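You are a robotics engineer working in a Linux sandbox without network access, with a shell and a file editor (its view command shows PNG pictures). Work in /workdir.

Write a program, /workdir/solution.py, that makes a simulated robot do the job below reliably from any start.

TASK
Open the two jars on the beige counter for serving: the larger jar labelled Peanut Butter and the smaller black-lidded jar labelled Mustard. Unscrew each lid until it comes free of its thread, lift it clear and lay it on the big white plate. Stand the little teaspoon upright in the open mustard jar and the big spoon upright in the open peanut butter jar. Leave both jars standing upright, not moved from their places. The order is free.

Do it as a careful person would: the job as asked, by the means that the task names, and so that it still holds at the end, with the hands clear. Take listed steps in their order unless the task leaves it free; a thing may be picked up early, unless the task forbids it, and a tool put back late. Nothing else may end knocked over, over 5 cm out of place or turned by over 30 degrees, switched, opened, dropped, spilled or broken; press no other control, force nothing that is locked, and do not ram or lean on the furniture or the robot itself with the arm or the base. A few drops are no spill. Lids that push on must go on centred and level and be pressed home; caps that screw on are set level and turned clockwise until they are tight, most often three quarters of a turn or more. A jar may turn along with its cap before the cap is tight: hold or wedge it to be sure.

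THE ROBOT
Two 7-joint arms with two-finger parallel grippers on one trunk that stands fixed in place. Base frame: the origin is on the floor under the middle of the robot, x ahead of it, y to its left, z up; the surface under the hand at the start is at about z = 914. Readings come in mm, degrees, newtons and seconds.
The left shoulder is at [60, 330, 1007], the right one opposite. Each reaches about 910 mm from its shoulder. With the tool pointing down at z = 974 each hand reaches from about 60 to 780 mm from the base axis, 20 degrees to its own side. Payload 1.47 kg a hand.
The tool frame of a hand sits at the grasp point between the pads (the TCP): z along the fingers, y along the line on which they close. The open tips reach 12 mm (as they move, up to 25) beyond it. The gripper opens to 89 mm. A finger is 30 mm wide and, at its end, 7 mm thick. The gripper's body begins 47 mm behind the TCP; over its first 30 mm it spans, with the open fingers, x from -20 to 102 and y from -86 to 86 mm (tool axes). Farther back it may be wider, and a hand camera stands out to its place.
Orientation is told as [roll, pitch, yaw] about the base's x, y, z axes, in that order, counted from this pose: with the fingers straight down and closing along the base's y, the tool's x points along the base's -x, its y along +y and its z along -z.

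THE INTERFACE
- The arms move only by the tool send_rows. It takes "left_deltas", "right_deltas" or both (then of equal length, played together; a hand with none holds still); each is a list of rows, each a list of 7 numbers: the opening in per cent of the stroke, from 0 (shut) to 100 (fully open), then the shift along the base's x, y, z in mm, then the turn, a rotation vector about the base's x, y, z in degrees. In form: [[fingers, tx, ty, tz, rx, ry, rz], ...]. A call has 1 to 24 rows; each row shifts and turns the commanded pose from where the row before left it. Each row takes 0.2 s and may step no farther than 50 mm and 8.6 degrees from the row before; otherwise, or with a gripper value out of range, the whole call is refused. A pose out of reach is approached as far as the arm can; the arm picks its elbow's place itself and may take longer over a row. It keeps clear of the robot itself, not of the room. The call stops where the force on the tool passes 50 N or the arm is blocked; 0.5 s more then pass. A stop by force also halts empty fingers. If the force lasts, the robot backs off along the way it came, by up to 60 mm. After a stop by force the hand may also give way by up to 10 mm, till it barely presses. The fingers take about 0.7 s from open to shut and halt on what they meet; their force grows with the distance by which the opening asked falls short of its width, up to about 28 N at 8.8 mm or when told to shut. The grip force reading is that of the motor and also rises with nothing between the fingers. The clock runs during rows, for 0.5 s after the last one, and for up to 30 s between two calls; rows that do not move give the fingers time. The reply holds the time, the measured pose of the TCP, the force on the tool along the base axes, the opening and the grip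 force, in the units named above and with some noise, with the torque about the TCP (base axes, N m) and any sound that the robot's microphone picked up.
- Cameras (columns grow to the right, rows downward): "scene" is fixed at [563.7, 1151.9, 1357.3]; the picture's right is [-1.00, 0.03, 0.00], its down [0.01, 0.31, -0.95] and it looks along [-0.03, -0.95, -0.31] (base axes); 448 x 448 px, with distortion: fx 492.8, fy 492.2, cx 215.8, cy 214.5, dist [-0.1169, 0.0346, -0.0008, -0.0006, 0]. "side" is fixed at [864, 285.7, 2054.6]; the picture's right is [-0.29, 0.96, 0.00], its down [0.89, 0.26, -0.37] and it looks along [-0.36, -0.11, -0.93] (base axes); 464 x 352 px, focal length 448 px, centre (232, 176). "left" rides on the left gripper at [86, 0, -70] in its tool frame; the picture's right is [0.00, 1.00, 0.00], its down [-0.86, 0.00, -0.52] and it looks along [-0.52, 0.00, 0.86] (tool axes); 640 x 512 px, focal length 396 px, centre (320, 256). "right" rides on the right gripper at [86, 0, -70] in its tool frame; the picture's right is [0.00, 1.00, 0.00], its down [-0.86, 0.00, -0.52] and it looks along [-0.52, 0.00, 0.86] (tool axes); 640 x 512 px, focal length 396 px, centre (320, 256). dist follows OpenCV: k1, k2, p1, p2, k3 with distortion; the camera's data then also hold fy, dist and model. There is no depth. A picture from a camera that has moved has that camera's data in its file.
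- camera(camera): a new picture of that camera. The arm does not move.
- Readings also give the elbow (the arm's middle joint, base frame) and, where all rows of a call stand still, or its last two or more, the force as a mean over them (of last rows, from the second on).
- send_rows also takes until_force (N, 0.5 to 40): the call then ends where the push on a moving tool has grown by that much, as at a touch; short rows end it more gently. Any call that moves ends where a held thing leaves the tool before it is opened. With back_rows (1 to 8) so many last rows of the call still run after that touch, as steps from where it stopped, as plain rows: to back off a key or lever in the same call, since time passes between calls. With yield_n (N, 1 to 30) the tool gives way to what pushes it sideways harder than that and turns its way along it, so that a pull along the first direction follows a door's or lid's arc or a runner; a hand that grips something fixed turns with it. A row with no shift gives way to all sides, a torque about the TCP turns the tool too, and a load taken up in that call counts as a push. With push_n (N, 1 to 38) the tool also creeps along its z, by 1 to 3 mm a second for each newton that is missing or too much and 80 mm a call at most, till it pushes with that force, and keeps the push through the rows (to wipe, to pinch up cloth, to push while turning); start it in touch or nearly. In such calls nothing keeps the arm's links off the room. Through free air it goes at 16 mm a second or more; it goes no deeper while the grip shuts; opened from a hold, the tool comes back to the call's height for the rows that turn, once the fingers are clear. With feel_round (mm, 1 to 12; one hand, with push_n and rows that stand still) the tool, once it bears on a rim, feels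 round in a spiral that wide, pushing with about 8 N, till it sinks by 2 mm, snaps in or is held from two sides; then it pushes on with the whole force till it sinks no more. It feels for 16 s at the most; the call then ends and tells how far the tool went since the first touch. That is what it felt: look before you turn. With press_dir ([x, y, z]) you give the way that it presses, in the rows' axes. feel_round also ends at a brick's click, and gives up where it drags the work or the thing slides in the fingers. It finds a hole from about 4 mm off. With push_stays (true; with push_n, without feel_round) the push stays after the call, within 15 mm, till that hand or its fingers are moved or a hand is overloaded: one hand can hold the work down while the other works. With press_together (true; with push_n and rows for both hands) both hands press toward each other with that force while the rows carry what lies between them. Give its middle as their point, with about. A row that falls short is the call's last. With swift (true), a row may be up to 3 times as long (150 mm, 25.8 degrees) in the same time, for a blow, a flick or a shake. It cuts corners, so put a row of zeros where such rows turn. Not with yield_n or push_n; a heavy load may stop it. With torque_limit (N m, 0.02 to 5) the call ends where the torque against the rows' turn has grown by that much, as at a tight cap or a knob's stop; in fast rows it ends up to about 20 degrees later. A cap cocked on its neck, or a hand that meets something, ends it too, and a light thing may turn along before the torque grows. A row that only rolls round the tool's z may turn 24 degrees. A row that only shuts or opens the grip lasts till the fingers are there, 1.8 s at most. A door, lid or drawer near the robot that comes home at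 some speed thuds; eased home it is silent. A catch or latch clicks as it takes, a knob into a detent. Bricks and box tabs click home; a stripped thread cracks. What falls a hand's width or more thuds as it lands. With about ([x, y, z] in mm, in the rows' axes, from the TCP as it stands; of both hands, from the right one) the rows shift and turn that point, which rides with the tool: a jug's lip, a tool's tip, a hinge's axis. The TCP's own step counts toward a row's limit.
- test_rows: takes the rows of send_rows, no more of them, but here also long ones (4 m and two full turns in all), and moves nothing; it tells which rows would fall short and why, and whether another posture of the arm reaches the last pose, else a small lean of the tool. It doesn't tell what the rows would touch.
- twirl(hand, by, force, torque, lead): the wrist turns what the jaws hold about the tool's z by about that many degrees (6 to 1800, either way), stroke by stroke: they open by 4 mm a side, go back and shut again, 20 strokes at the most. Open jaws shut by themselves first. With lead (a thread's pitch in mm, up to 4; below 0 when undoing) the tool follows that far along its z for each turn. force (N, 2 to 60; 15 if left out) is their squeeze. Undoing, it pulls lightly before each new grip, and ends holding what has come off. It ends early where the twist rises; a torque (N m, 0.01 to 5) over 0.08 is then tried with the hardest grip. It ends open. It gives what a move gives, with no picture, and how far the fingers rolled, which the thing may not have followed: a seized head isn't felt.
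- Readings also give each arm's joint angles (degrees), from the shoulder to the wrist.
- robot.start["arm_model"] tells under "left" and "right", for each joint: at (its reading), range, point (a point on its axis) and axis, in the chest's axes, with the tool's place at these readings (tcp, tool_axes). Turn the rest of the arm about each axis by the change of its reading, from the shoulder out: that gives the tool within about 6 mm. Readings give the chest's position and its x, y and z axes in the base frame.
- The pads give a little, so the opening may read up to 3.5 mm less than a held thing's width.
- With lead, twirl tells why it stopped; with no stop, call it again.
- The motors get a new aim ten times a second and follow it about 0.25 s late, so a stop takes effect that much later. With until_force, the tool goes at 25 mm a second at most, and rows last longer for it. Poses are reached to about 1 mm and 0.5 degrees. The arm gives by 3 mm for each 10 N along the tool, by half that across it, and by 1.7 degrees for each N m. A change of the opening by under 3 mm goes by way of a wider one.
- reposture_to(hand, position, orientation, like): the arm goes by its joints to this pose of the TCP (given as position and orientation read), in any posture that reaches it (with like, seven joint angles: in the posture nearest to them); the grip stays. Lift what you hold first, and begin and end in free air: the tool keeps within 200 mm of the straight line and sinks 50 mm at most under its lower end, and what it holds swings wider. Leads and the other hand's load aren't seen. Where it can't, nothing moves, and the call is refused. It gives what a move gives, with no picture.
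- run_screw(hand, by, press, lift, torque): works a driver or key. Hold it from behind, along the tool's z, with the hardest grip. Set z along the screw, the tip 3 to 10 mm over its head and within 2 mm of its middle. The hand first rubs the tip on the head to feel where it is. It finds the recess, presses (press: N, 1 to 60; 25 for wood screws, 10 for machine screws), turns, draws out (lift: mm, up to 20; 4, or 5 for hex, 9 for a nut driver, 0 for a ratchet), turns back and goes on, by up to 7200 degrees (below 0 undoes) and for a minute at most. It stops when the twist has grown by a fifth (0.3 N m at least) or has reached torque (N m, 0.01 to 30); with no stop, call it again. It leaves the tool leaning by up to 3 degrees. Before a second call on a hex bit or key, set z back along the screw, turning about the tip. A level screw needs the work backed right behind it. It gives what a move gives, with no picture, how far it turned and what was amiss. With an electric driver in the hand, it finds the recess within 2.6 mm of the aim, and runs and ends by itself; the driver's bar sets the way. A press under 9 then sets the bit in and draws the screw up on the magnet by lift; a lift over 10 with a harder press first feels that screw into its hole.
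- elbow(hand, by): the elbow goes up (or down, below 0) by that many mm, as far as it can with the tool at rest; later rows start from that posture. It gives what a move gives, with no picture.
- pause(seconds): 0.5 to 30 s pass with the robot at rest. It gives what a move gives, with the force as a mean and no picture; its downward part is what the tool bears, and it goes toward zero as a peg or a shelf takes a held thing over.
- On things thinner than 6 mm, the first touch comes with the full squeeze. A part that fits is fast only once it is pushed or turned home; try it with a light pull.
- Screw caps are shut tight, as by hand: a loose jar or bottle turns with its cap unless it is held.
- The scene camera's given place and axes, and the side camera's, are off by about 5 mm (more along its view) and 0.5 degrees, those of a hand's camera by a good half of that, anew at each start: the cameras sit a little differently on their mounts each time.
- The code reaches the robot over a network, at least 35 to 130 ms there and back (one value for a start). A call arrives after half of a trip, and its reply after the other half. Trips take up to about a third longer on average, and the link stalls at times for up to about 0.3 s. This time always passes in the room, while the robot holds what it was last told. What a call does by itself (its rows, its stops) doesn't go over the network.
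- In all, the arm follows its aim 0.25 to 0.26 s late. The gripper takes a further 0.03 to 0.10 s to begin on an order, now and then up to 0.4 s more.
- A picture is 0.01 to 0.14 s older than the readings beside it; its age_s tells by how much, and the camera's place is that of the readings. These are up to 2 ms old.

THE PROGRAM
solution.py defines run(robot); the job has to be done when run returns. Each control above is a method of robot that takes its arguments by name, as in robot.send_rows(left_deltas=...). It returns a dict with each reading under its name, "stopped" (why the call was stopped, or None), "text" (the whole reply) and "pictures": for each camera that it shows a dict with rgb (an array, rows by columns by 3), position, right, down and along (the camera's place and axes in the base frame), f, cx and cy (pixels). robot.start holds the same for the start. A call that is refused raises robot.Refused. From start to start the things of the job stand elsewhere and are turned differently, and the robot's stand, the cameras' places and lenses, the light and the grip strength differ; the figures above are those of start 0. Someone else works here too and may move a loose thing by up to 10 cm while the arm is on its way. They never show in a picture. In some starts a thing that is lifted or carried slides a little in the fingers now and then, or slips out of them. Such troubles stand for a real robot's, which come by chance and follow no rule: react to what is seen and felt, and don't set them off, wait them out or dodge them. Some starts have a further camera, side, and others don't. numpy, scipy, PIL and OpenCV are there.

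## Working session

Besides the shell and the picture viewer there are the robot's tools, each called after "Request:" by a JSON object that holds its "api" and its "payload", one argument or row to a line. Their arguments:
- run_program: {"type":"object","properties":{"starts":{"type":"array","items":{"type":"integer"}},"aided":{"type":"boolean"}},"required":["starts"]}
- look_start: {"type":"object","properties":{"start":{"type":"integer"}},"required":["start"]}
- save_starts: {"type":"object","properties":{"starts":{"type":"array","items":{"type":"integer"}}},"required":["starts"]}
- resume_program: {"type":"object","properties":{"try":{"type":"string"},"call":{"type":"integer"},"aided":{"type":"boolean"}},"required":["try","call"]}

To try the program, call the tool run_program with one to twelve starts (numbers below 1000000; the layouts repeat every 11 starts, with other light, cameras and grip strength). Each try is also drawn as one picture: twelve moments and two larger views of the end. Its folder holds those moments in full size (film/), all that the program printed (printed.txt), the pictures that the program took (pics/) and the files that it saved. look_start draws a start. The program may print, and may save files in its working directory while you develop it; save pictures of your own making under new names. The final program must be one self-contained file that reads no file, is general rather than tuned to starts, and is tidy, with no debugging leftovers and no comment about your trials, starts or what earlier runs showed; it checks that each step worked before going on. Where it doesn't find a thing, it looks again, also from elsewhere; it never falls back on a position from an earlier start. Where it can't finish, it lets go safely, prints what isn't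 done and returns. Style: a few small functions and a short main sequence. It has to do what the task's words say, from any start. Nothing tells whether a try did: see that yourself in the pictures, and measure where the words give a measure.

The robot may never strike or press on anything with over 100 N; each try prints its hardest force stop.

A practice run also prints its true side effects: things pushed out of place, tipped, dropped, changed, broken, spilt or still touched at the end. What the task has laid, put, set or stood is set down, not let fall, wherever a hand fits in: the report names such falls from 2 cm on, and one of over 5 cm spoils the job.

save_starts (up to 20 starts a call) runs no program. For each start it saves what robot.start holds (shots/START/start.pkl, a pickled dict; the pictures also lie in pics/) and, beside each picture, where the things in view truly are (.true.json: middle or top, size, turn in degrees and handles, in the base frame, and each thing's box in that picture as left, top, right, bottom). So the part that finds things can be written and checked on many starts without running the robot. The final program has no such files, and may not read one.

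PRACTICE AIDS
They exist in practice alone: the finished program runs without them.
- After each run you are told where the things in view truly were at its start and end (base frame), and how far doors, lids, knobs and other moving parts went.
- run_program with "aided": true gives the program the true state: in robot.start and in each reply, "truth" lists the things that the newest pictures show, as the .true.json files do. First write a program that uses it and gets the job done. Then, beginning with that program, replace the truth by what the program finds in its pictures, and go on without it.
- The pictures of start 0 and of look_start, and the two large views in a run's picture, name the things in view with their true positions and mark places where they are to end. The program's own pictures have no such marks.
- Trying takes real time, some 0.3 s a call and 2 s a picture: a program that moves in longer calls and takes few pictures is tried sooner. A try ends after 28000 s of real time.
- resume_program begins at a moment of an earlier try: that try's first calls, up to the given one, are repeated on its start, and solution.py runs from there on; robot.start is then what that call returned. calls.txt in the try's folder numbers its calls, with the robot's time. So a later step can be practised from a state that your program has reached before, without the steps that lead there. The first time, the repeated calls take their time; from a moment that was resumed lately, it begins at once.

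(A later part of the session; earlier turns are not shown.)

```bash
cd /workdir; cat src/e_scene.py src/g_main.py
```

```text
# ---------------------------------------------------------------- the scene

FROM_CAMERA = np.linalg.inv(shift(86, 0, -70) @ turn("y", -31.2))
FIRST_LOOK = ((730, 420), (730, -420), (450, 420), (450, -420), (450, 0), (730, 0))
SECOND_LOOK = ((800, 210), (800, -210), (760, 620), (760, -620),
               (520, 620), (520, -620), (520, 210), (520, -210))
SAFE_MARGIN = 130


class Scene:
    """The arms and what is known of the things on the counter."""

    def __init__(self, robot):
        readings = dict(robot.start)
        self.arms = left, right = Arm(robot, "left", readings), Arm(robot, "right", readings)
        left.other, right.other = right, left
        self.places, self.edges = {}, None
        self.laid, self.standing = set(), set()
        self.in_doubt = True

    def place(self, thing):
        if thing not in self.places:
            raise Trouble(f"the {thing.name} is not to be seen")
        return self.places[thing]

    def hand_with(self, thing):
        return next((arm for arm in self.arms if arm.hold and arm.hold.thing == thing), None)

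    def is_shut(self, jar):
        return jar.lid in self.places and self.places[jar.lid].height == jar.lid_seat

    def on_plate(self, lid):
        return (lid in self.laid and lid in self.places and PLATE in self.places
                and self.places[lid].distance(self.places[PLATE]) + lid.radius < WELL_RADIUS + 15)

    def posts(self, *but):
        """Upright cylinders (x, y, radius, top) around all things but the named ones."""
        posts = []
        for thing, place in self.places.items():
            if thing in but:
                continue
            if isinstance(thing, Spoon):
                posts += [(x, y, radius, place.height + 16)
                          for x, y, _, radius in move_balls(place.frame, thing.balls())]
            elif thing in JARS and not (thing.spoon in self.places or self.hand_with(thing.spoon)):
                posts.append((*place[:2], thing.spoon.length / 3, thing.spoon.length + 8))
            else:
                posts.append((*place[:2], thing.radius, place.height + thing.height))
        return np.reshape(posts, (-1, 4))

    def posts_around(self, thing):
        """The posts that matter when a thing is taken: all but its own and what it lies on."""
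        return self.posts(thing, PLATE) if self.place(thing).height else self.posts(thing)

    def room_for(self, thing, place, *but):
        """How far a thing would be from its nearest neighbour if it were put at a place."""
        balls, posts = move_balls(place.frame, thing.balls()), self.posts(thing, *but)
        return (cdist(balls[:, :2], posts[:, :2]) - posts[:, 2] - balls[:, 3:]).min(initial=np.inf)

    def exposure(self, place):
        """By how much a place is too near the counter's edge."""
        return max(0, SAFE_MARGIN - margin(self.edges, place))

    def park(self, arm):
        """Bring an arm out of the way; the other goes first only where nothing else helps."""
        if not any(travel(arm, PARKED, self.posts()) for _ in range(4)):
            travel(arm.other, PARKED, self.posts())
            if not travel(arm, PARKED, self.posts()):
                raise Trouble(f"the {arm.side} arm cannot get out of the way")

    def go_to(self, plan, make_room=True, opening=OPEN):
        """Get the other arm out of the way, go to the start of a plan and open an empty hand."""
        arm = plan.arm
        in_the_way = make_room and room_to_other(arm, plan.joints, OPEN).min() < 60
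        if in_the_way or not travel(arm, plan.joints[0], self.posts()):
            if make_room:
                self.park(arm.other)
            if not travel(arm, plan.joints[0], self.posts()):
                raise Trouble(f"there is no free way for the {arm.side} arm")
        if not arm.hold and arm.opening < opening:
            arm.grip(opening)

    def look_at(self, spot, distance, azimuths=range(-60, 61, 20), slants=(0, 12, 24, 36)):
        """Take a picture of a spot, with the near hand unless that one is full."""
        views = {(azimuth, slant): spot.frame @ aim(azimuth, 90 - slant) @ shift(z=-distance)
                 for azimuth in azimuths for slant in slants}
        plans = []
        for arm in self.arms:
            cost = abs(spot.y - arm.model.shoulder[1]) / 100 + 15 * bool(arm.hold)
            scripts = [(view, cost + abs(view[0]) / 10 + view[1] / 3, [pose @ FROM_CAMERA])
                       for view, pose in views.items()]
            plans += plans_for(arm, scripts, self.posts(), OPEN)
        plan = best(plans, "look at the counter")
        self.go_to(plan)
        return Picture(plan.arm)

    def survey(self):
        """Look over the counter and find everything anew; for what is missing, look again."""
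        loose = {thing for jar in JARS for thing in (jar.lid, jar.spoon)
                 if thing not in self.standing and not self.hand_with(thing)}
        wanted, pictures = {*loose, *JARS, PLATE, SHAKER}, []
        for spots in (FIRST_LOOK, SECOND_LOOK):
            pictures += [self.look_at(Place(*spot), 480) for spot in spots]
            kept = {thing: place for thing, place in self.places.items() if thing not in loose}
            self.edges = find_edges(pictures)
            self.places = kept | find_all(pictures, self.edges, wanted)
            if wanted <= self.places.keys():
                return

    def confirm(self, picture, thing):
        """Measure a thing's place once more; it has to be about where it was taken to be."""
        place = find_near(picture, thing, self.place(thing))
        if place is None:
            raise Trouble(f"the {thing.name} is not where it was taken to be")
        self.places[thing] = place
        return place

    def inspect(self, thing):
        """Go and take a close look at a thing; return its place."""
        return self.confirm(self.look_at(self.place(thing), 320), thing)


# ---------------------------------------------------------------- the job

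def take_stock(scene):
    """Find out what the hands still hold and look everything over."""
    for arm in scene.arms:
        arm.rest()
        if arm.hold and not arm.feels(arm.hold):
            arm.grip(arm.gap + 14)
            arm.hold = None
    scene.survey()
    scene.in_doubt = False


def attempt(scene, step, *arguments):
    """Do a step; return what went wrong, if anything."""
    try:
        step(scene, *arguments)
    except (Trouble, scene.arms[0].robot.Refused) as trouble:
        print(f"Trouble: {trouble}")
        scene.in_doubt = True
        return str(trouble)
    return None


def pursue(scene, work, is_done, jar):
    """Work on a part of the job till it is done or the same trouble has come too often."""
    troubles = Counter()
    for _ in range(50):
        if not scene.in_doubt and is_done(scene, jar):
            return
        trouble = attempt(scene, take_stock) if scene.in_doubt else attempt(scene, work, jar)
        troubles[trouble] += 1
        if trouble and troubles[trouble] > 5:
            break
    for arm in scene.arms:
        if arm.hold:
            attempt(scene, set_aside, arm)


def lid_is_done(scene, jar):
    return scene.on_plate(jar.lid)


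def spoon_is_done(scene, jar):
    return jar.spoon in scene.standing


def not_done(scene):
    return ([f"the {jar.lid.name} does not lie on the plate"
             for jar in JARS if not lid_is_done(scene, jar)]
            + [f"the {jar.spoon.name} does not stand in the {jar.name}"
               for jar in JARS if not spoon_is_done(scene, jar)])


def run(robot):
    scene = Scene(robot)
    for _ in range(2):
        for jar in JARS:
            pursue(scene, work_on_lid, lid_is_done, jar)
        for jar in JARS:
            if not scene.is_shut(jar):
                pursue(scene, work_on_spoon, spoon_is_done, jar)
        attempt(scene, take_stock)
        if not not_done(scene):
            break
    for arm in scene.arms:
        attempt(scene, Scene.park, arm)
    print("Not done: " + "; ".join(not_done(scene)) if not_done(scene) else "The job is done.")
```

```bash
cd /workdir; cat src/f_skills.py
```

```text
# ---------------------------------------------------------------- picking and placing

HOVER = 90
AZIMUTHS = range(0, 360, 15)
MIDDLE = 570, 0


def from_above(pose):
    return [shift(z=HOVER) @ pose, shift(z=HOVER / 3) @ pose, pose]


def plans_at(arm, hold, places, posts):
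    """Plans that take or put a thing from above; places maps each place to its cost."""
    scripts = [(place, cost, from_above(place.frame @ hold.grip)) for place, cost in places.items()]
    return plans_for(arm, scripts, posts, hold.width + 15)


def free_places(scene, thing, headings):
    """Places on the middle of the counter with room for a thing; the cost grows outward."""
    spots = [Place(x, y) for x in range(450, 701, 60) for y in range(-480, 481, 60)]
    places = [spot._replace(heading=heading) for spot in spots for heading in headings]
    return {place: place.distance(MIDDLE) / 40
            for place in places if scene.room_for(thing, place) > 30 and not scene.exposure(place)}


def feel_to(arm, *poses, beyond=0, slack=4, speed=20):
    """Go gently through poses, and down beyond the last till the tool touches near it."""
    arm.follow([*poses[:-1], shift(z=-beyond) @ poses[-1]], speed=speed, until_force=3)
    if np.linalg.norm(arm.pose[:3, 3] - poses[-1][:3, 3]) > slack:
        raise Trouble(f"the {arm.side} hand met something on its way")


def close_on(arm, hold):
    if hold.opening:
        arm.grip(hold.width + 4)
    arm.grip(hold.opening)
    if not arm.feels(hold):
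        raise Trouble(f"the {arm.side} hand has no proper hold of the {hold.thing.name}")


def let_go(arm, *away):
    """Open the fingers a little, draw the hand back and open them fully."""
    arm.grip(arm.gap + 14)
    arm.hold = None
    arm.follow(away, speed=80)
    arm.grip(OPEN)


def pick_up(scene, plan, hold):
    """Take a thing that lies on the counter or the plate."""
    arm, thing = plan.arm, hold.thing
    scene.go_to(plan)
    scene.places[thing] = plan.choice
    above, near, grip = from_above(scene.confirm(Picture(arm), thing).frame @ hold.grip)
    try:
        arm.grip(hold.width + 18)
        arm.glide(above, near)
        arm.settle(near)
        if isinstance(thing, Spoon):
            feel_to(arm, grip, beyond=4 + plan.choice.height, slack=20 if plan.choice.height else 9)
        else:
            feel_to(arm, grip)
        close_on(arm, hold)
    except Trouble:
        let_go(arm, above)
        raise
    arm.hold = hold._replace(overhang=overhang(arm, hold)) if hold.overhang else hold
    del scene.places[thing]
    scene.laid.discard(thing)
    arm.glide(above, speed=70)


def put_down(scene, arm, place):
    """Lower what the hand holds till it rests, let go of it and see that it lies there."""
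    thing = arm.hold.thing
    above, near, grip = from_above(place.frame @ arm.hold.grip)
    try:
        arm.glide(near)
        feel_to(arm, grip, beyond=15, slack=25)
        if arm.pose[2, 3] > grip[2, 3] + 4:
            arm.follow([grip], speed=15, until_force=7)
    except Trouble:
        arm.follow([above])
        raise
    let_go(arm, above)
    scene.places[thing] = place
    scene.laid.add(thing)
    scene.confirm(Picture(arm), thing)


def set_aside(scene, arm):
    """Put what a hand holds down on a free part of the counter."""
    thing = arm.hold.thing
    places = free_places(scene, thing, AZIMUTHS[::3])
    plan = best(plans_at(arm, arm.hold, places, scene.posts()), f"put the {thing.name} down")
    scene.go_to(plan)
    put_down(scene, arm, plan.choice)


# ---------------------------------------------------------------- the lids

STROKE = 60
RISE_PER_STROKE = 0.7
LID_PITCHES = (90, 75, 105, 60, 120, 45, 35)


def lid_hold(lid, pitch):
    """Pinch of a lid's rim with the lowest corner of the fingers just above its underside."""
    slope = math.cos(math.radians(pitch))
    inward = min(15, 3 / max(abs(slope), 0.01))
    tips = shift(math.copysign(15 - inward, slope), 0, -tip_reach(2 * lid.radius))
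    return Hold(lid, shift(z=1.5 + inward * abs(slope)) @ aim(0, pitch) @ tips, 2 * lid.radius)


def plans_to_plate(scene, arm, hold):
    """Plans that lay a lid in the plate's well; the first goes far, to leave the other room."""
    plate, lid = scene.place(PLATE), hold.thing
    inward = math.degrees(math.atan2(arm.model.shoulder[1] - plate.y, -plate.x))
    first = not any(scene.on_plate(jar.lid) for jar in JARS if jar.lid != lid)
    angles = (-110, 110, -145, 145) if first else range(-180, 180, 30)
    spots = [plate.moved(WELL_RADIUS - lid.radius - 9, inward + angle) for angle in angles]
    places = {spot._replace(height=WELL_FLOOR, heading=heading): 0
              for spot in spots if scene.room_for(lid, spot, PLATE) > 8 for heading in AZIMUTHS}
    return plans_at(arm, hold, places, scene.posts(PLATE, lid))


def laying_costs(scene, arm, lid):
    """For each pitch of the hand on a lid, how awkward it then is to get it on the plate."""
    return {pitch: abs(pitch - 90) / 4 - max(
        (plan.merit for plan in plans_to_plate(scene, arm, lid_hold(lid, pitch))), default=-70)
        for pitch in LID_PITCHES}


def holding(jar, place, azimuth, pitch):
    """Poses that bring the open hand round a jar from the side."""
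    grip = shift(place.x, place.y, COUNTER + 0.55 * jar.height) @ aim(azimuth, pitch) @ shift(z=-5)
    return [shift(z=50) @ grip @ shift(z=-75), grip @ shift(z=-75), grip @ shift(z=-38), grip]


def turning(jar, place, azimuth, pitch):
    """Poses that lead down to a lid, through one stroke and up again."""
    grip = lid_hold(jar.lid, pitch).grip
    stroke = [place._replace(heading=azimuth + angle).frame @ grip
              for angle in np.linspace(-STROKE / 2, STROKE / 2, 5)]
    return [shift(z=HOVER) @ stroke[2], shift(z=30) @ stroke[0], *stroke,
            shift(z=30) @ stroke[-1], shift(z=48) @ stroke[-1]]


def plan_unscrewing(scene, jar):
    """The best plan for turning a lid; its partner is the other arm's for holding the jar."""
    place, posts = scene.place(jar.lid), scene.posts(jar, jar.lid)
    holds = [((azimuth, pitch), pitch / 2, holding(jar, place, azimuth, pitch))
             for azimuth in range(0, 360, 10) for pitch in (10, 16, 24)]
    plans = []
    for arm in scene.arms:
        turns = [((azimuth, pitch), cost, turning(jar, place, azimuth, pitch))
                 for pitch, cost in laying_costs(scene, arm, jar.lid).items()
                 for azimuth in AZIMUTHS]
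        plans += paired(best_of(plans_for(arm, turns, posts, OPEN), 120),
                        best_of(plans_for(arm.other, holds, posts, OPEN, 12), 70, each=2), 16)
    return best(plans, f"unscrew the {jar.lid.name}")


def turn_till_free(arm, hold, stroke):
    """Turn a lid anticlockwise, stroke by stroke, till it follows a light pull."""
    for count in range(15):
        rises = RISE_PER_STROKE * np.minimum(np.linspace(count, count + 1, len(stroke)), 6)
        poses = [shift(z=rise) @ pose for rise, pose in zip(rises, stroke)]
        if count:
            arm.grip(arm.gap + 14)
            arm.glide(*poses[::-1], spin=40)
        close_on(arm, hold)
        arm.glide(*poses[1:], spin=30 if count else 15)
        if not arm.follow([shift(z=7) @ poses[-1]], speed=8, until_force=3.5):
            return
        arm.follow([poses[-1]])
    raise Trouble(f"the {hold.thing.name} does not come free")


def unscrew(scene, jar):
    """Hold a jar with one hand while the other unscrews its lid and lifts it clear."""
    plan = plan_unscrewing(scene, jar)
    turner, holder, hold = plan.arm, plan.partner.arm, lid_hold(jar.lid, plan.choice[1])
    scene.go_to(plan.partner)
    scene.go_to(plan, make_room=False)
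    place = scene.confirm(Picture(turner), jar.lid)
    raised, before, _, around = holding(jar, place, *plan.partner.choice)
    holder.glide(before)
    try:
        feel_to(holder, around)
        close_on(holder, Hold(jar, None, 2 * jar.radius))
        place = scene.confirm(Picture(turner), jar.lid)
        above, near, *stroke, clear, lifted = turning(jar, place, *plan.choice)
        try:
            turner.glide(above, near)
            feel_to(turner, stroke[0])
            turn_till_free(turner, hold, stroke)
            feel_to(turner, clear)
        except Trouble:
            let_go(turner, shift(z=30) @ turner.commanded, above)
            raise
        turner.hold = hold
        scene.places[jar] = Place(*scene.places.pop(jar.lid)[:2])
        holder.follow([shift(z=-5) @ around], speed=20, until_force=3)
    finally:
        holder.grip(OPEN)
        holder.follow([before, raised])
    turner.glide(lifted)


def take_lid(scene, lid):
    """Pick up a lid that lies on the counter, in a way that suits laying it on the plate."""
    place, posts = scene.place(lid), scene.posts_around(lid)
    options = [(plan, lid_hold(lid, pitch)) for arm in scene.arms
               for pitch, cost in laying_costs(scene, arm, lid).items()
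               for plan in plans_at(arm, lid_hold(lid, pitch), {
                   place._replace(heading=heading): cost for heading in AZIMUTHS}, posts)[:1]]
    plan = best([plan for plan, _ in options], f"take the {lid.name}")
    pick_up(scene, plan, next(hold for option, hold in options if option is plan))


def lay_lid(scene, arm):
    """Lay the held lid on the plate, or aside where this grip does not reach that far."""
    plans = plans_to_plate(scene, arm, arm.hold)
    if not plans:
        set_aside(scene, arm)
        return
    scene.go_to(plans[0])
    before = scene.place(PLATE)
    now, spot = scene.confirm(Picture(arm), PLATE), plans[0].choice
    put_down(scene, arm, spot._replace(x=spot.x + now.x - before.x, y=spot.y + now.y - before.y))


def work_on_lid(scene, jar):
    """Take the next step toward the lid lying on the plate."""
    if arm := scene.hand_with(jar.lid):
        lay_lid(scene, arm)
    elif scene.is_shut(jar):
        unscrew(scene, jar)
    else:
        take_lid(scene, jar.lid)


# ---------------------------------------------------------------- the spoons

LEAN = 8


def handle_hold(jar):
    """Light pinch of a spoon's handle that leaves enough of it free to reach the jar's floor."""
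    middle = jar.spoon.length / 2 - (jar.height - JAR_FLOOR) - 8 - 15
    grip = shift(middle, 0, tip_reach(18)) @ aim(180, 90)
    return Hold(jar.spoon, grip, jar.spoon.width, jar.spoon.opening, jar.spoon.length / 2 + middle)


def neck_hold(spoon, side, pitch, roll):
    """Pinch of a spoon's neck, which stands high enough for a leaning hand."""
    grip = turn("x", roll) @ aim(side, pitch) @ shift(z=-tip_reach(18))
    corners = np.array([(x, y, tip_reach(18)) for x in (-15, 15) for y in (-10, 10)])
    return Hold(spoon, shift(z=-apply(grip, corners)[:, 2].min()) @ grip, 0.66 * spoon.width)


def standing(jar, place, azimuth, steepness):
    """Poses that tip a spoon into a jar, lean it on the far side of the rim and leave it.

    Steepness is the cosine of the spoon's first lean; its middle keeps its height as it turns.
    """
    length, stages = jar.spoon.length, []
    for lean in np.linspace(math.acos(steepness), 0, 7):
        height = jar.height + 28 + length / 2 * (steepness - math.cos(lean))
        aside = -0.7 * max(0, jar.height + 4 - height) * math.tan(lean)
        stages.append((aside, height, math.degrees(lean)))
    foot = jar.lid.radius - 7.5 - (jar.height - JAR_FLOOR) * math.tan(math.radians(LEAN))
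    stages += [(0, jar.height - length / 3, 0), (foot, JAR_FLOOR + 20, LEAN),
               (foot, JAR_FLOOR, LEAN)]
    from_tip = aim(180, 90).T @ shift(-length / 2, 0, -0.045 * length) @ handle_hold(jar).grip
    poses = [shift(z=height) @ place.moved(aside, azimuth).frame @ aim(azimuth, lean) @ from_tip
             for aside, height, lean in stages]
    return [*poses, shift(z=20) @ poses[-1] @ shift(z=-80)]


def plans_to_jar(scene, jar, arm):
    """Plans to stand the spoon; it comes in low and flat where the arm reaches that far."""
    place, half = scene.place(jar), jar.spoon.length / 2
    flat = (CARRY_HEIGHT - jar.height - 28) / half
    scripts = [((azimuth, steepness), cost + scene.exposure(place.moved(half, azimuth)) / 8,
                standing(jar, place, azimuth, steepness)) for azimuth in AZIMUTHS
               for steepness, cost in ((flat, 0), (flat + 0.3, 20), (1, 30))]
    return plans_for(arm, scripts, scene.posts(jar, jar.spoon), 25, 12)


def plans_to_slide(scene, spoon):
    """Plans that draw a spoon, best by its bowl, away from the edge and from other things."""
    def drawback(place):
        crowding = max(0, 70 - scene.room_for(spoon, place))
        return (crowding + 2 * scene.exposure(place)) / 4 + place.distance(MIDDLE) / 20

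    here, scripts = scene.place(spoon), []
    least = min(scene.room_for(spoon, here), 15) - 5
    goals = [here.moved(way, here.heading + to) for way, to in grid((50, 100, 150, 200), AZIMUTHS)]
    goals = {goal: drawback(goal) + goal.distance(here) / 25 for goal in goals
             if drawback(goal) < drawback(here) - 2
             and all(scene.room_for(spoon, Place(*on)) > least for on in np.linspace(here, goal))}
    for along, azimuth, pitch in grid((-0.42, 0.31), AZIMUTHS[::2], (90, 70, 50)):
        touch = (shift(along * spoon.length) @ aim(azimuth, pitch)
                 @ shift(15 * (pitch < 90), 0, -tip_reach(0)))
        scripts += [(goal, goals[goal] - pitch / 8 - 5 * along,
                     from_above(here.frame @ touch) + from_above(goal.frame @ touch)[::-1])
                    for goal in sorted(goals, key=goals.get)[:6]]
    return [plan for arm in scene.arms for plan in plans_for(arm, scripts, scene.posts(spoon), 0)]


def slide_spoon(scene, spoon, plan):
    """Draw a spoon over the counter with the shut finger tips and see that it has followed."""
    arm, (above, near, start, end) = plan.arm, plan.poses[:4]
    arm.grip(0)
    scene.go_to(plan, opening=0)
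    try:
        arm.glide(above, near)
        arm.settle(near)
        feel_to(arm, start, slack=16)
        arm.follow([end @ np.linalg.inv(start) @ arm.commanded], speed=30,
                   push_n=4, press_dir=[0, 0, -1])
    finally:
        arm.commanded = arm.pose
        arm.follow([shift(z=HOVER) @ arm.pose])
    scene.places[spoon] = plan.choice
    scene.inspect(spoon)


def shift_spoon(scene, jar, arms):
    """Move a spoon to a free place where one of the arms can take it by its handle."""
    spoon, place, posts = jar.spoon, scene.place(jar.spoon), scene.posts_around(jar.spoon)
    places = free_places(scene, spoon, place.heading + np.array([0, -45, 45, -90, 90]))
    places = {new: (new.distance(place) + abs(new.heading - place.heading)) / 30 for new in places}
    goals = [plan for arm in arms for plan in plans_at(arm, handle_hold(jar), places, posts)]
    goals = {goal.choice: -goal.merit for goal in best_of(goals, 150) if goal.merit > -30}
    leans = list(itertools.product((0, 180), range(45, 106, 15), range(-30, 31, 10)))
    scripts = [(lean, abs(lean[1] - 90) / 8 + abs(lean[2]) / 4,
                from_above(place.frame @ neck_hold(spoon, *lean).grip)) for lean in leans]
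    plans = [replace(take, partner=put, merit=take.merit + put.merit)
             for arm in scene.arms for take in best_of(plans_for(arm, scripts, posts, 20), 5)
             for put in plans_at(arm, neck_hold(spoon, *take.choice), goals, posts)[:1]]
    if not plans:
        slide_spoon(scene, spoon, best(plans_to_slide(scene, spoon), f"reach the {spoon.name}"))
        return
    plan = best(plans, "carry it")
    pick_up(scene, replace(plan, choice=place), neck_hold(spoon, *plan.choice))
    scene.go_to(plan.partner)
    put_down(scene, plan.arm, plan.partner.choice)


def take_spoon(scene, jar):
    """See that a jar stands ready, and take its spoon with an arm that reaches both."""
    hold, here, posts = handle_hold(jar), scene.place(jar.spoon), scene.posts_around(jar.spoon)
    if scene.exposure(here) > 30 and (slides := plans_to_slide(scene, jar.spoon)):
        slide_spoon(scene, jar.spoon, best(slides, "slide it"))
        return
    scene.inspect(jar)
    merits = {arm: plan.merit for arm in scene.arms for plan in plans_to_jar(scene, jar, arm)[:1]}
    arms = [arm for arm in merits if merits[arm] > max(merits.values()) - 15]
    plans = [plan for arm in arms for _ in range(3)
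             for plan in plans_at(arm, hold, {here: 0}, posts) if plan.merit > -35]
    if plans:
        pick_up(scene, best(plans, "take it"), hold)
    else:
        shift_spoon(scene, jar, arms)


def check_seat(arm):
    """See that a spoon has not slid or tipped in the fingers since it was taken."""
    if overhang(arm, arm.hold) < arm.hold.overhang - 3 or not arm.feels(arm.hold):
        raise Trouble(f"the {arm.hold.thing.name} has slid in the fingers")


def stand_spoon(scene, jar, arm):
    """Stand the held spoon, bowl down, on the floor of its jar."""
    plan = best(plans_to_jar(scene, jar, arm), f"reach the {jar.name}")
    scene.go_to(plan)
    *way_in, floor, away = plan.poses
    try:
        arm.glide(way_in[0])
        arm.settle(way_in[0])
        check_seat(arm)
        feel_to(arm, *way_in[1:])
        check_seat(arm)
        feel_to(arm, floor, beyond=10, slack=20, speed=7)
    except Trouble:
        nearest = np.argmin([math.dist(pose[:3, 3], arm.pose[:3, 3]) for pose in way_in])
        arm.follow(way_in[max(nearest - 1, 0)::-1], speed=40)
        if arm.feels(arm.hold):
            set_aside(scene, arm)
        raise
    arm.grip(arm.gap + 6)
    let_go(arm, away)
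    if not is_standing([Picture(arm)], jar, scene.place(jar)):
        raise Trouble(f"the {jar.spoon.name} does not stand in the {jar.name}")
    scene.standing.add(jar.spoon)


def look_into(scene, jar):
    """See from several sides whether a spoon that lies nowhere already stands in its jar."""
    place, pictures = scene.place(jar), []
    for side in (0, -70, 70):
        with suppress(Trouble):
            pictures.append(scene.look_at(place._replace(height=jar.height), 200,
                                          range(side - 20, side + 21, 10), (50, 60)))
        if len(pictures) > 1 and is_standing(pictures, jar, place):
            scene.standing.add(jar.spoon)
            return
    raise Trouble(f"the {jar.spoon.name} is not to be seen")


def work_on_spoon(scene, jar):
    """Take the next step toward the spoon standing in its jar."""
    arm = scene.hand_with(jar.spoon)
    if jar.spoon in scene.places:
        take_spoon(scene, jar)
    elif not arm:
        look_into(scene, jar)
    elif arm.hold.overhang:
        stand_spoon(scene, jar, arm)
    else:
        set_aside(scene, arm)
```

```bash
cd /workdir; ls runs | tail -50; ls -la runs/047_start208 runs/050_start203; head -30 runs/047_start208/calls.txt; cat runs/047_start208/printed.txt; cat dev/trace.py dev/spoonwatch.py
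```

```text
038_start0
038_start1
038_start5
038_start9
039_start22
039_start25
039_start29
040_start100
040_start101
040_start102
040_start103
040_start104
040_start105
040_start106
040_start107
040_start108
040_start109
040_start110
041_start102
041_start103
041_start108
042_start103
043_start9
044_start9
045_start9
046_start3
046_start4
046_start6
047_start200
047_start201
047_start202
047_start203
047_start204
047_start205
047_start206
047_start207
047_start208
047_start209
047_start210
048_start208
049_start202
049_start204
049_start207
050_start102
050_start103
050_start104
050_start203
050_start206
050_start207
050_start208
runs/047_start208:
total 1292
drwxr-xr-x   2 agent agent    4096 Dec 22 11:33 .
drwxr-xr-x 120 agent agent    4096 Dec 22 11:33 ..
-rw-r--r--   1 agent agent   14874 Jan  1  1970 calls.txt
-rw-r--r--   1 agent agent 1221430 Jan  1  1970 film.png
-rw-r--r--   1 agent agent    1184 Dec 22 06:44 printed.txt
-rw-r--r--   1 agent agent   66023 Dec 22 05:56 solution.py

runs/050_start203:
total 23184
drwxr-xr-x   2 agent agent     4096 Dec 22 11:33 .
drwxr-xr-x 120 agent agent     4096 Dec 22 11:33 ..
-rw-r--r--   1 agent agent     7300 Jan  1  1970 calls.txt
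-rw-r--r--   1 agent agent  1201289 Jan  1  1970 film.png
-rw-r--r--   1 agent agent 22434171 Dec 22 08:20 log.pkl
-rw-r--r--   1 agent agent     3649 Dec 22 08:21 printed.txt
-rw-r--r--   1 agent agent    74815 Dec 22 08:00 solution.py
1 1.1 s pause
2 2.2 s pause
3 4.6 s reposture_to
4 6.8 s reposture_to
5 7.6 s send_rows
6 8.6 s pause
7 8.6 s camera
8 11.5 s reposture_to
9 13.4 s reposture_to
10 14.2 s send_rows
11 15.2 s pause
12 15.3 s camera
13 17.9 s reposture_to
14 19.0 s pause
15 19.0 s camera
16 21.6 s reposture_to
17 22.6 s pause
18 22.7 s camera
19 26.0 s reposture_to
20 27.1 s pause
21 27.1 s camera
22 29.6 s reposture_to
23 30.6 s pause
24 30.6 s camera
25 63.0 s reposture_to
26 64.6 s reposture_to
27 67.2 s reposture_to
28 69.4 s reposture_to
29 73.1 s reposture_to
30 74.1 s pause
Trouble: the right arm was stopped: stopped (right hand): the held thing left the tool; the commanded pose is now the measured one
Trouble: the right hand did not get through: stopped in row 7 (right hand): the held thing left the tool; the commanded pose is now the measured one
Trouble: the right hand met something on its way
Trouble: the right arm was stopped: stopped (right hand): the held thing left the tool; the commanded pose is now the measured one
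Trouble: the big spoon is not where it was taken to be
Trouble: the big spoon is not where it was taken to be
Trouble: the big spoon is not where it was taken to be
Trouble: the big spoon is not where it was taken to be
Trouble: the big spoon is not where it was taken to be
Trouble: the big spoon is not where it was taken to be
Trouble: the big spoon is not where it was taken to be
Trouble: the big spoon is not where it was taken to be
Trouble: the big spoon is not where it was taken to be
Trouble: the big spoon is not where it was taken to be
Trouble: the big spoon is not where it was taken to be
Trouble: the big spoon is not where it was taken to be
Not done: the big spoon does not stand in the peanut butter jar
# ---- practice only: tracing
import time, os
def _short(v):
    if isinstance(v,Plan): return f'<{v.arm.side} {[np.round(c).tolist() if not isinstance(c,tuple) or isinstance(c,Place) else c for c in v.choice]} merit {v.merit:.1f}>'+(_short(v.partner) if v.partner else '')
    if isinstance(v,(Round,Spoon)): return v.name
    if isinstance(v,Hold): return 'hold '+v.thing.name
    if isinstance(v,Place): return str(np.round(v).tolist())
    if isinstance(v,Arm): return v.side
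    if isinstance(v,str): return v
    if isinstance(v,(tuple,list)) and v and isinstance(v[0],Plan): return _short(max(v,key=lambda p:p.merit))
    return ''
_RD={}
def _wrap(name):
    f=globals()[name]
    def g(*a,**k):
        t=time.process_time()
        try: r=f(*a,**k)
        except Exception as e:
            print(f"[{_RD['r']['time']:.0f}] {name} {' '.join(map(_short,a))} !! {e!r}",flush=True); raise
        arm=[x for x in a if isinstance(x,Arm)]
        print(f"[{_RD['r']['time']:.0f}] {name} {' '.join(filter(None,map(_short,a)))} -> {_short(r)} cpu {time.process_time()-t:.1f}",(f"z {arm[0].pose[2,3]:.1f} gap {arm[0].gap}" if arm else ''),flush=True); return r
    globals()[name]=g
for _n in 'plan_unscrewing take_lid stand_spoon pick_up put_down shift_spoon set_aside slide_spoon look_into'.split(): _wrap(_n)
_send=Arm.send
def _send2(self,rows,**k):
    s=_send(self,rows,**k)
    if s and 'as much as was asked' not in s: print('   STOP',self.side,s,self.reading('position'))
    if 0 and abs(sum(r[6] for r in rows))>40 and self.opening==0 and np.abs(self.reading('moment')).max()>.25: print('   stroke M',self.reading('moment'),'F',self.reading('wrist_force'),'gap',self.gap,[(t['name'][:4],t['yaw'],t['centre']) for t in self.readings.get('truth',[]) if t['name'][:3] in('lid','mus','pea') and math.dist(t['centre'][:2],self.pose[:2,3])<40])
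    return s
Arm.send=_send2
_swing=Arm.swing
def _swing2(self,q):
    try: _swing(self,q)
    except self.robot.Refused as e: print('   REFUSED',self.side); raise
    if np.abs(self.joints-q).max()>16: print('   swing off',self.side,q.round(),(self.joints-q).round())
Arm.swing=_swing2
_init=Scene.__init__
def _init2(self,robot):
    if 'arm_model' not in robot.start: robot.start.update(ST0)
    _init(self,robot); _RD['r']=self.arms[0].readings
Scene.__init__=_init2
_st=swing_through
def swing_through(arm,a,b):
    _st(arm,a,b)
    if b[3]>=FOLDED and np.abs(arm.joints-b).max()>8: print('   folded',arm.side,a.round(),b.round(),'off',(arm.joints-b).round())
_ptj=plans_to_jar
def plans_to_jar(scene,jar,arm):
    r=_ptj(scene,jar,arm)
    if arm.hold and r and r[0].merit<-8: print('   to jar',_short(r[0]),r[0].joints[0].round(),r[0].joints[-1].round())
    return r
# ---- practice only: prints how a spoon truly sits in the hand and in the jar
def _spoon_state(arm, truth, spoon):
    for t in truth:
        if t['name'] == ('teaspoon' if spoon == MUSTARD.spoon else 'spoon') and 'handles' in t:
            c, h = apply(np.linalg.inv(arm.pose), np.array([t['centre'], t['handles'][0]]))
            return f"centre {c.round(1)} droop {math.degrees(math.atan2(c[2] - h[2], h[0] - c[0])):.0f} tilt {t['tilt']} z {t['centre'][2]} gap {arm.gap} force {arm.reading('finger_force')}"
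_oh = overhang
def overhang(arm, hold):
    o = _oh(arm, hold); print('   END', len(LOG) - 1, hold.thing.name, 'ref', hold.overhang, 'now', o, _spoon_state(arm, LOG[-1]['truth'], hold.thing)); return o
_ft = feel_to
def feel_to(arm, *poses, **k):
    _ft(arm, *poses, **k)
    if k.get('speed') == 7: print('   FLOOR dz %.1f' % (arm.pose[2, 3] - poses[-1][2, 3]), 'stopped', bool(arm.readings['stopped']), arm.reading('wrist_force'), _spoon_state(arm, arm.readings.get('truth', []), arm.hold.thing))
_isst = is_standing
def is_standing(pictures, jar, place):
    r = _isst(pictures, jar, place); print('   STANDS', len(LOG) - 1, jar.name, r, [(t['centre'], t['tilt']) for t in LOG[-1]['truth'] if t['name'] == ('teaspoon' if jar == MUSTARD else 'spoon')]); return r
```

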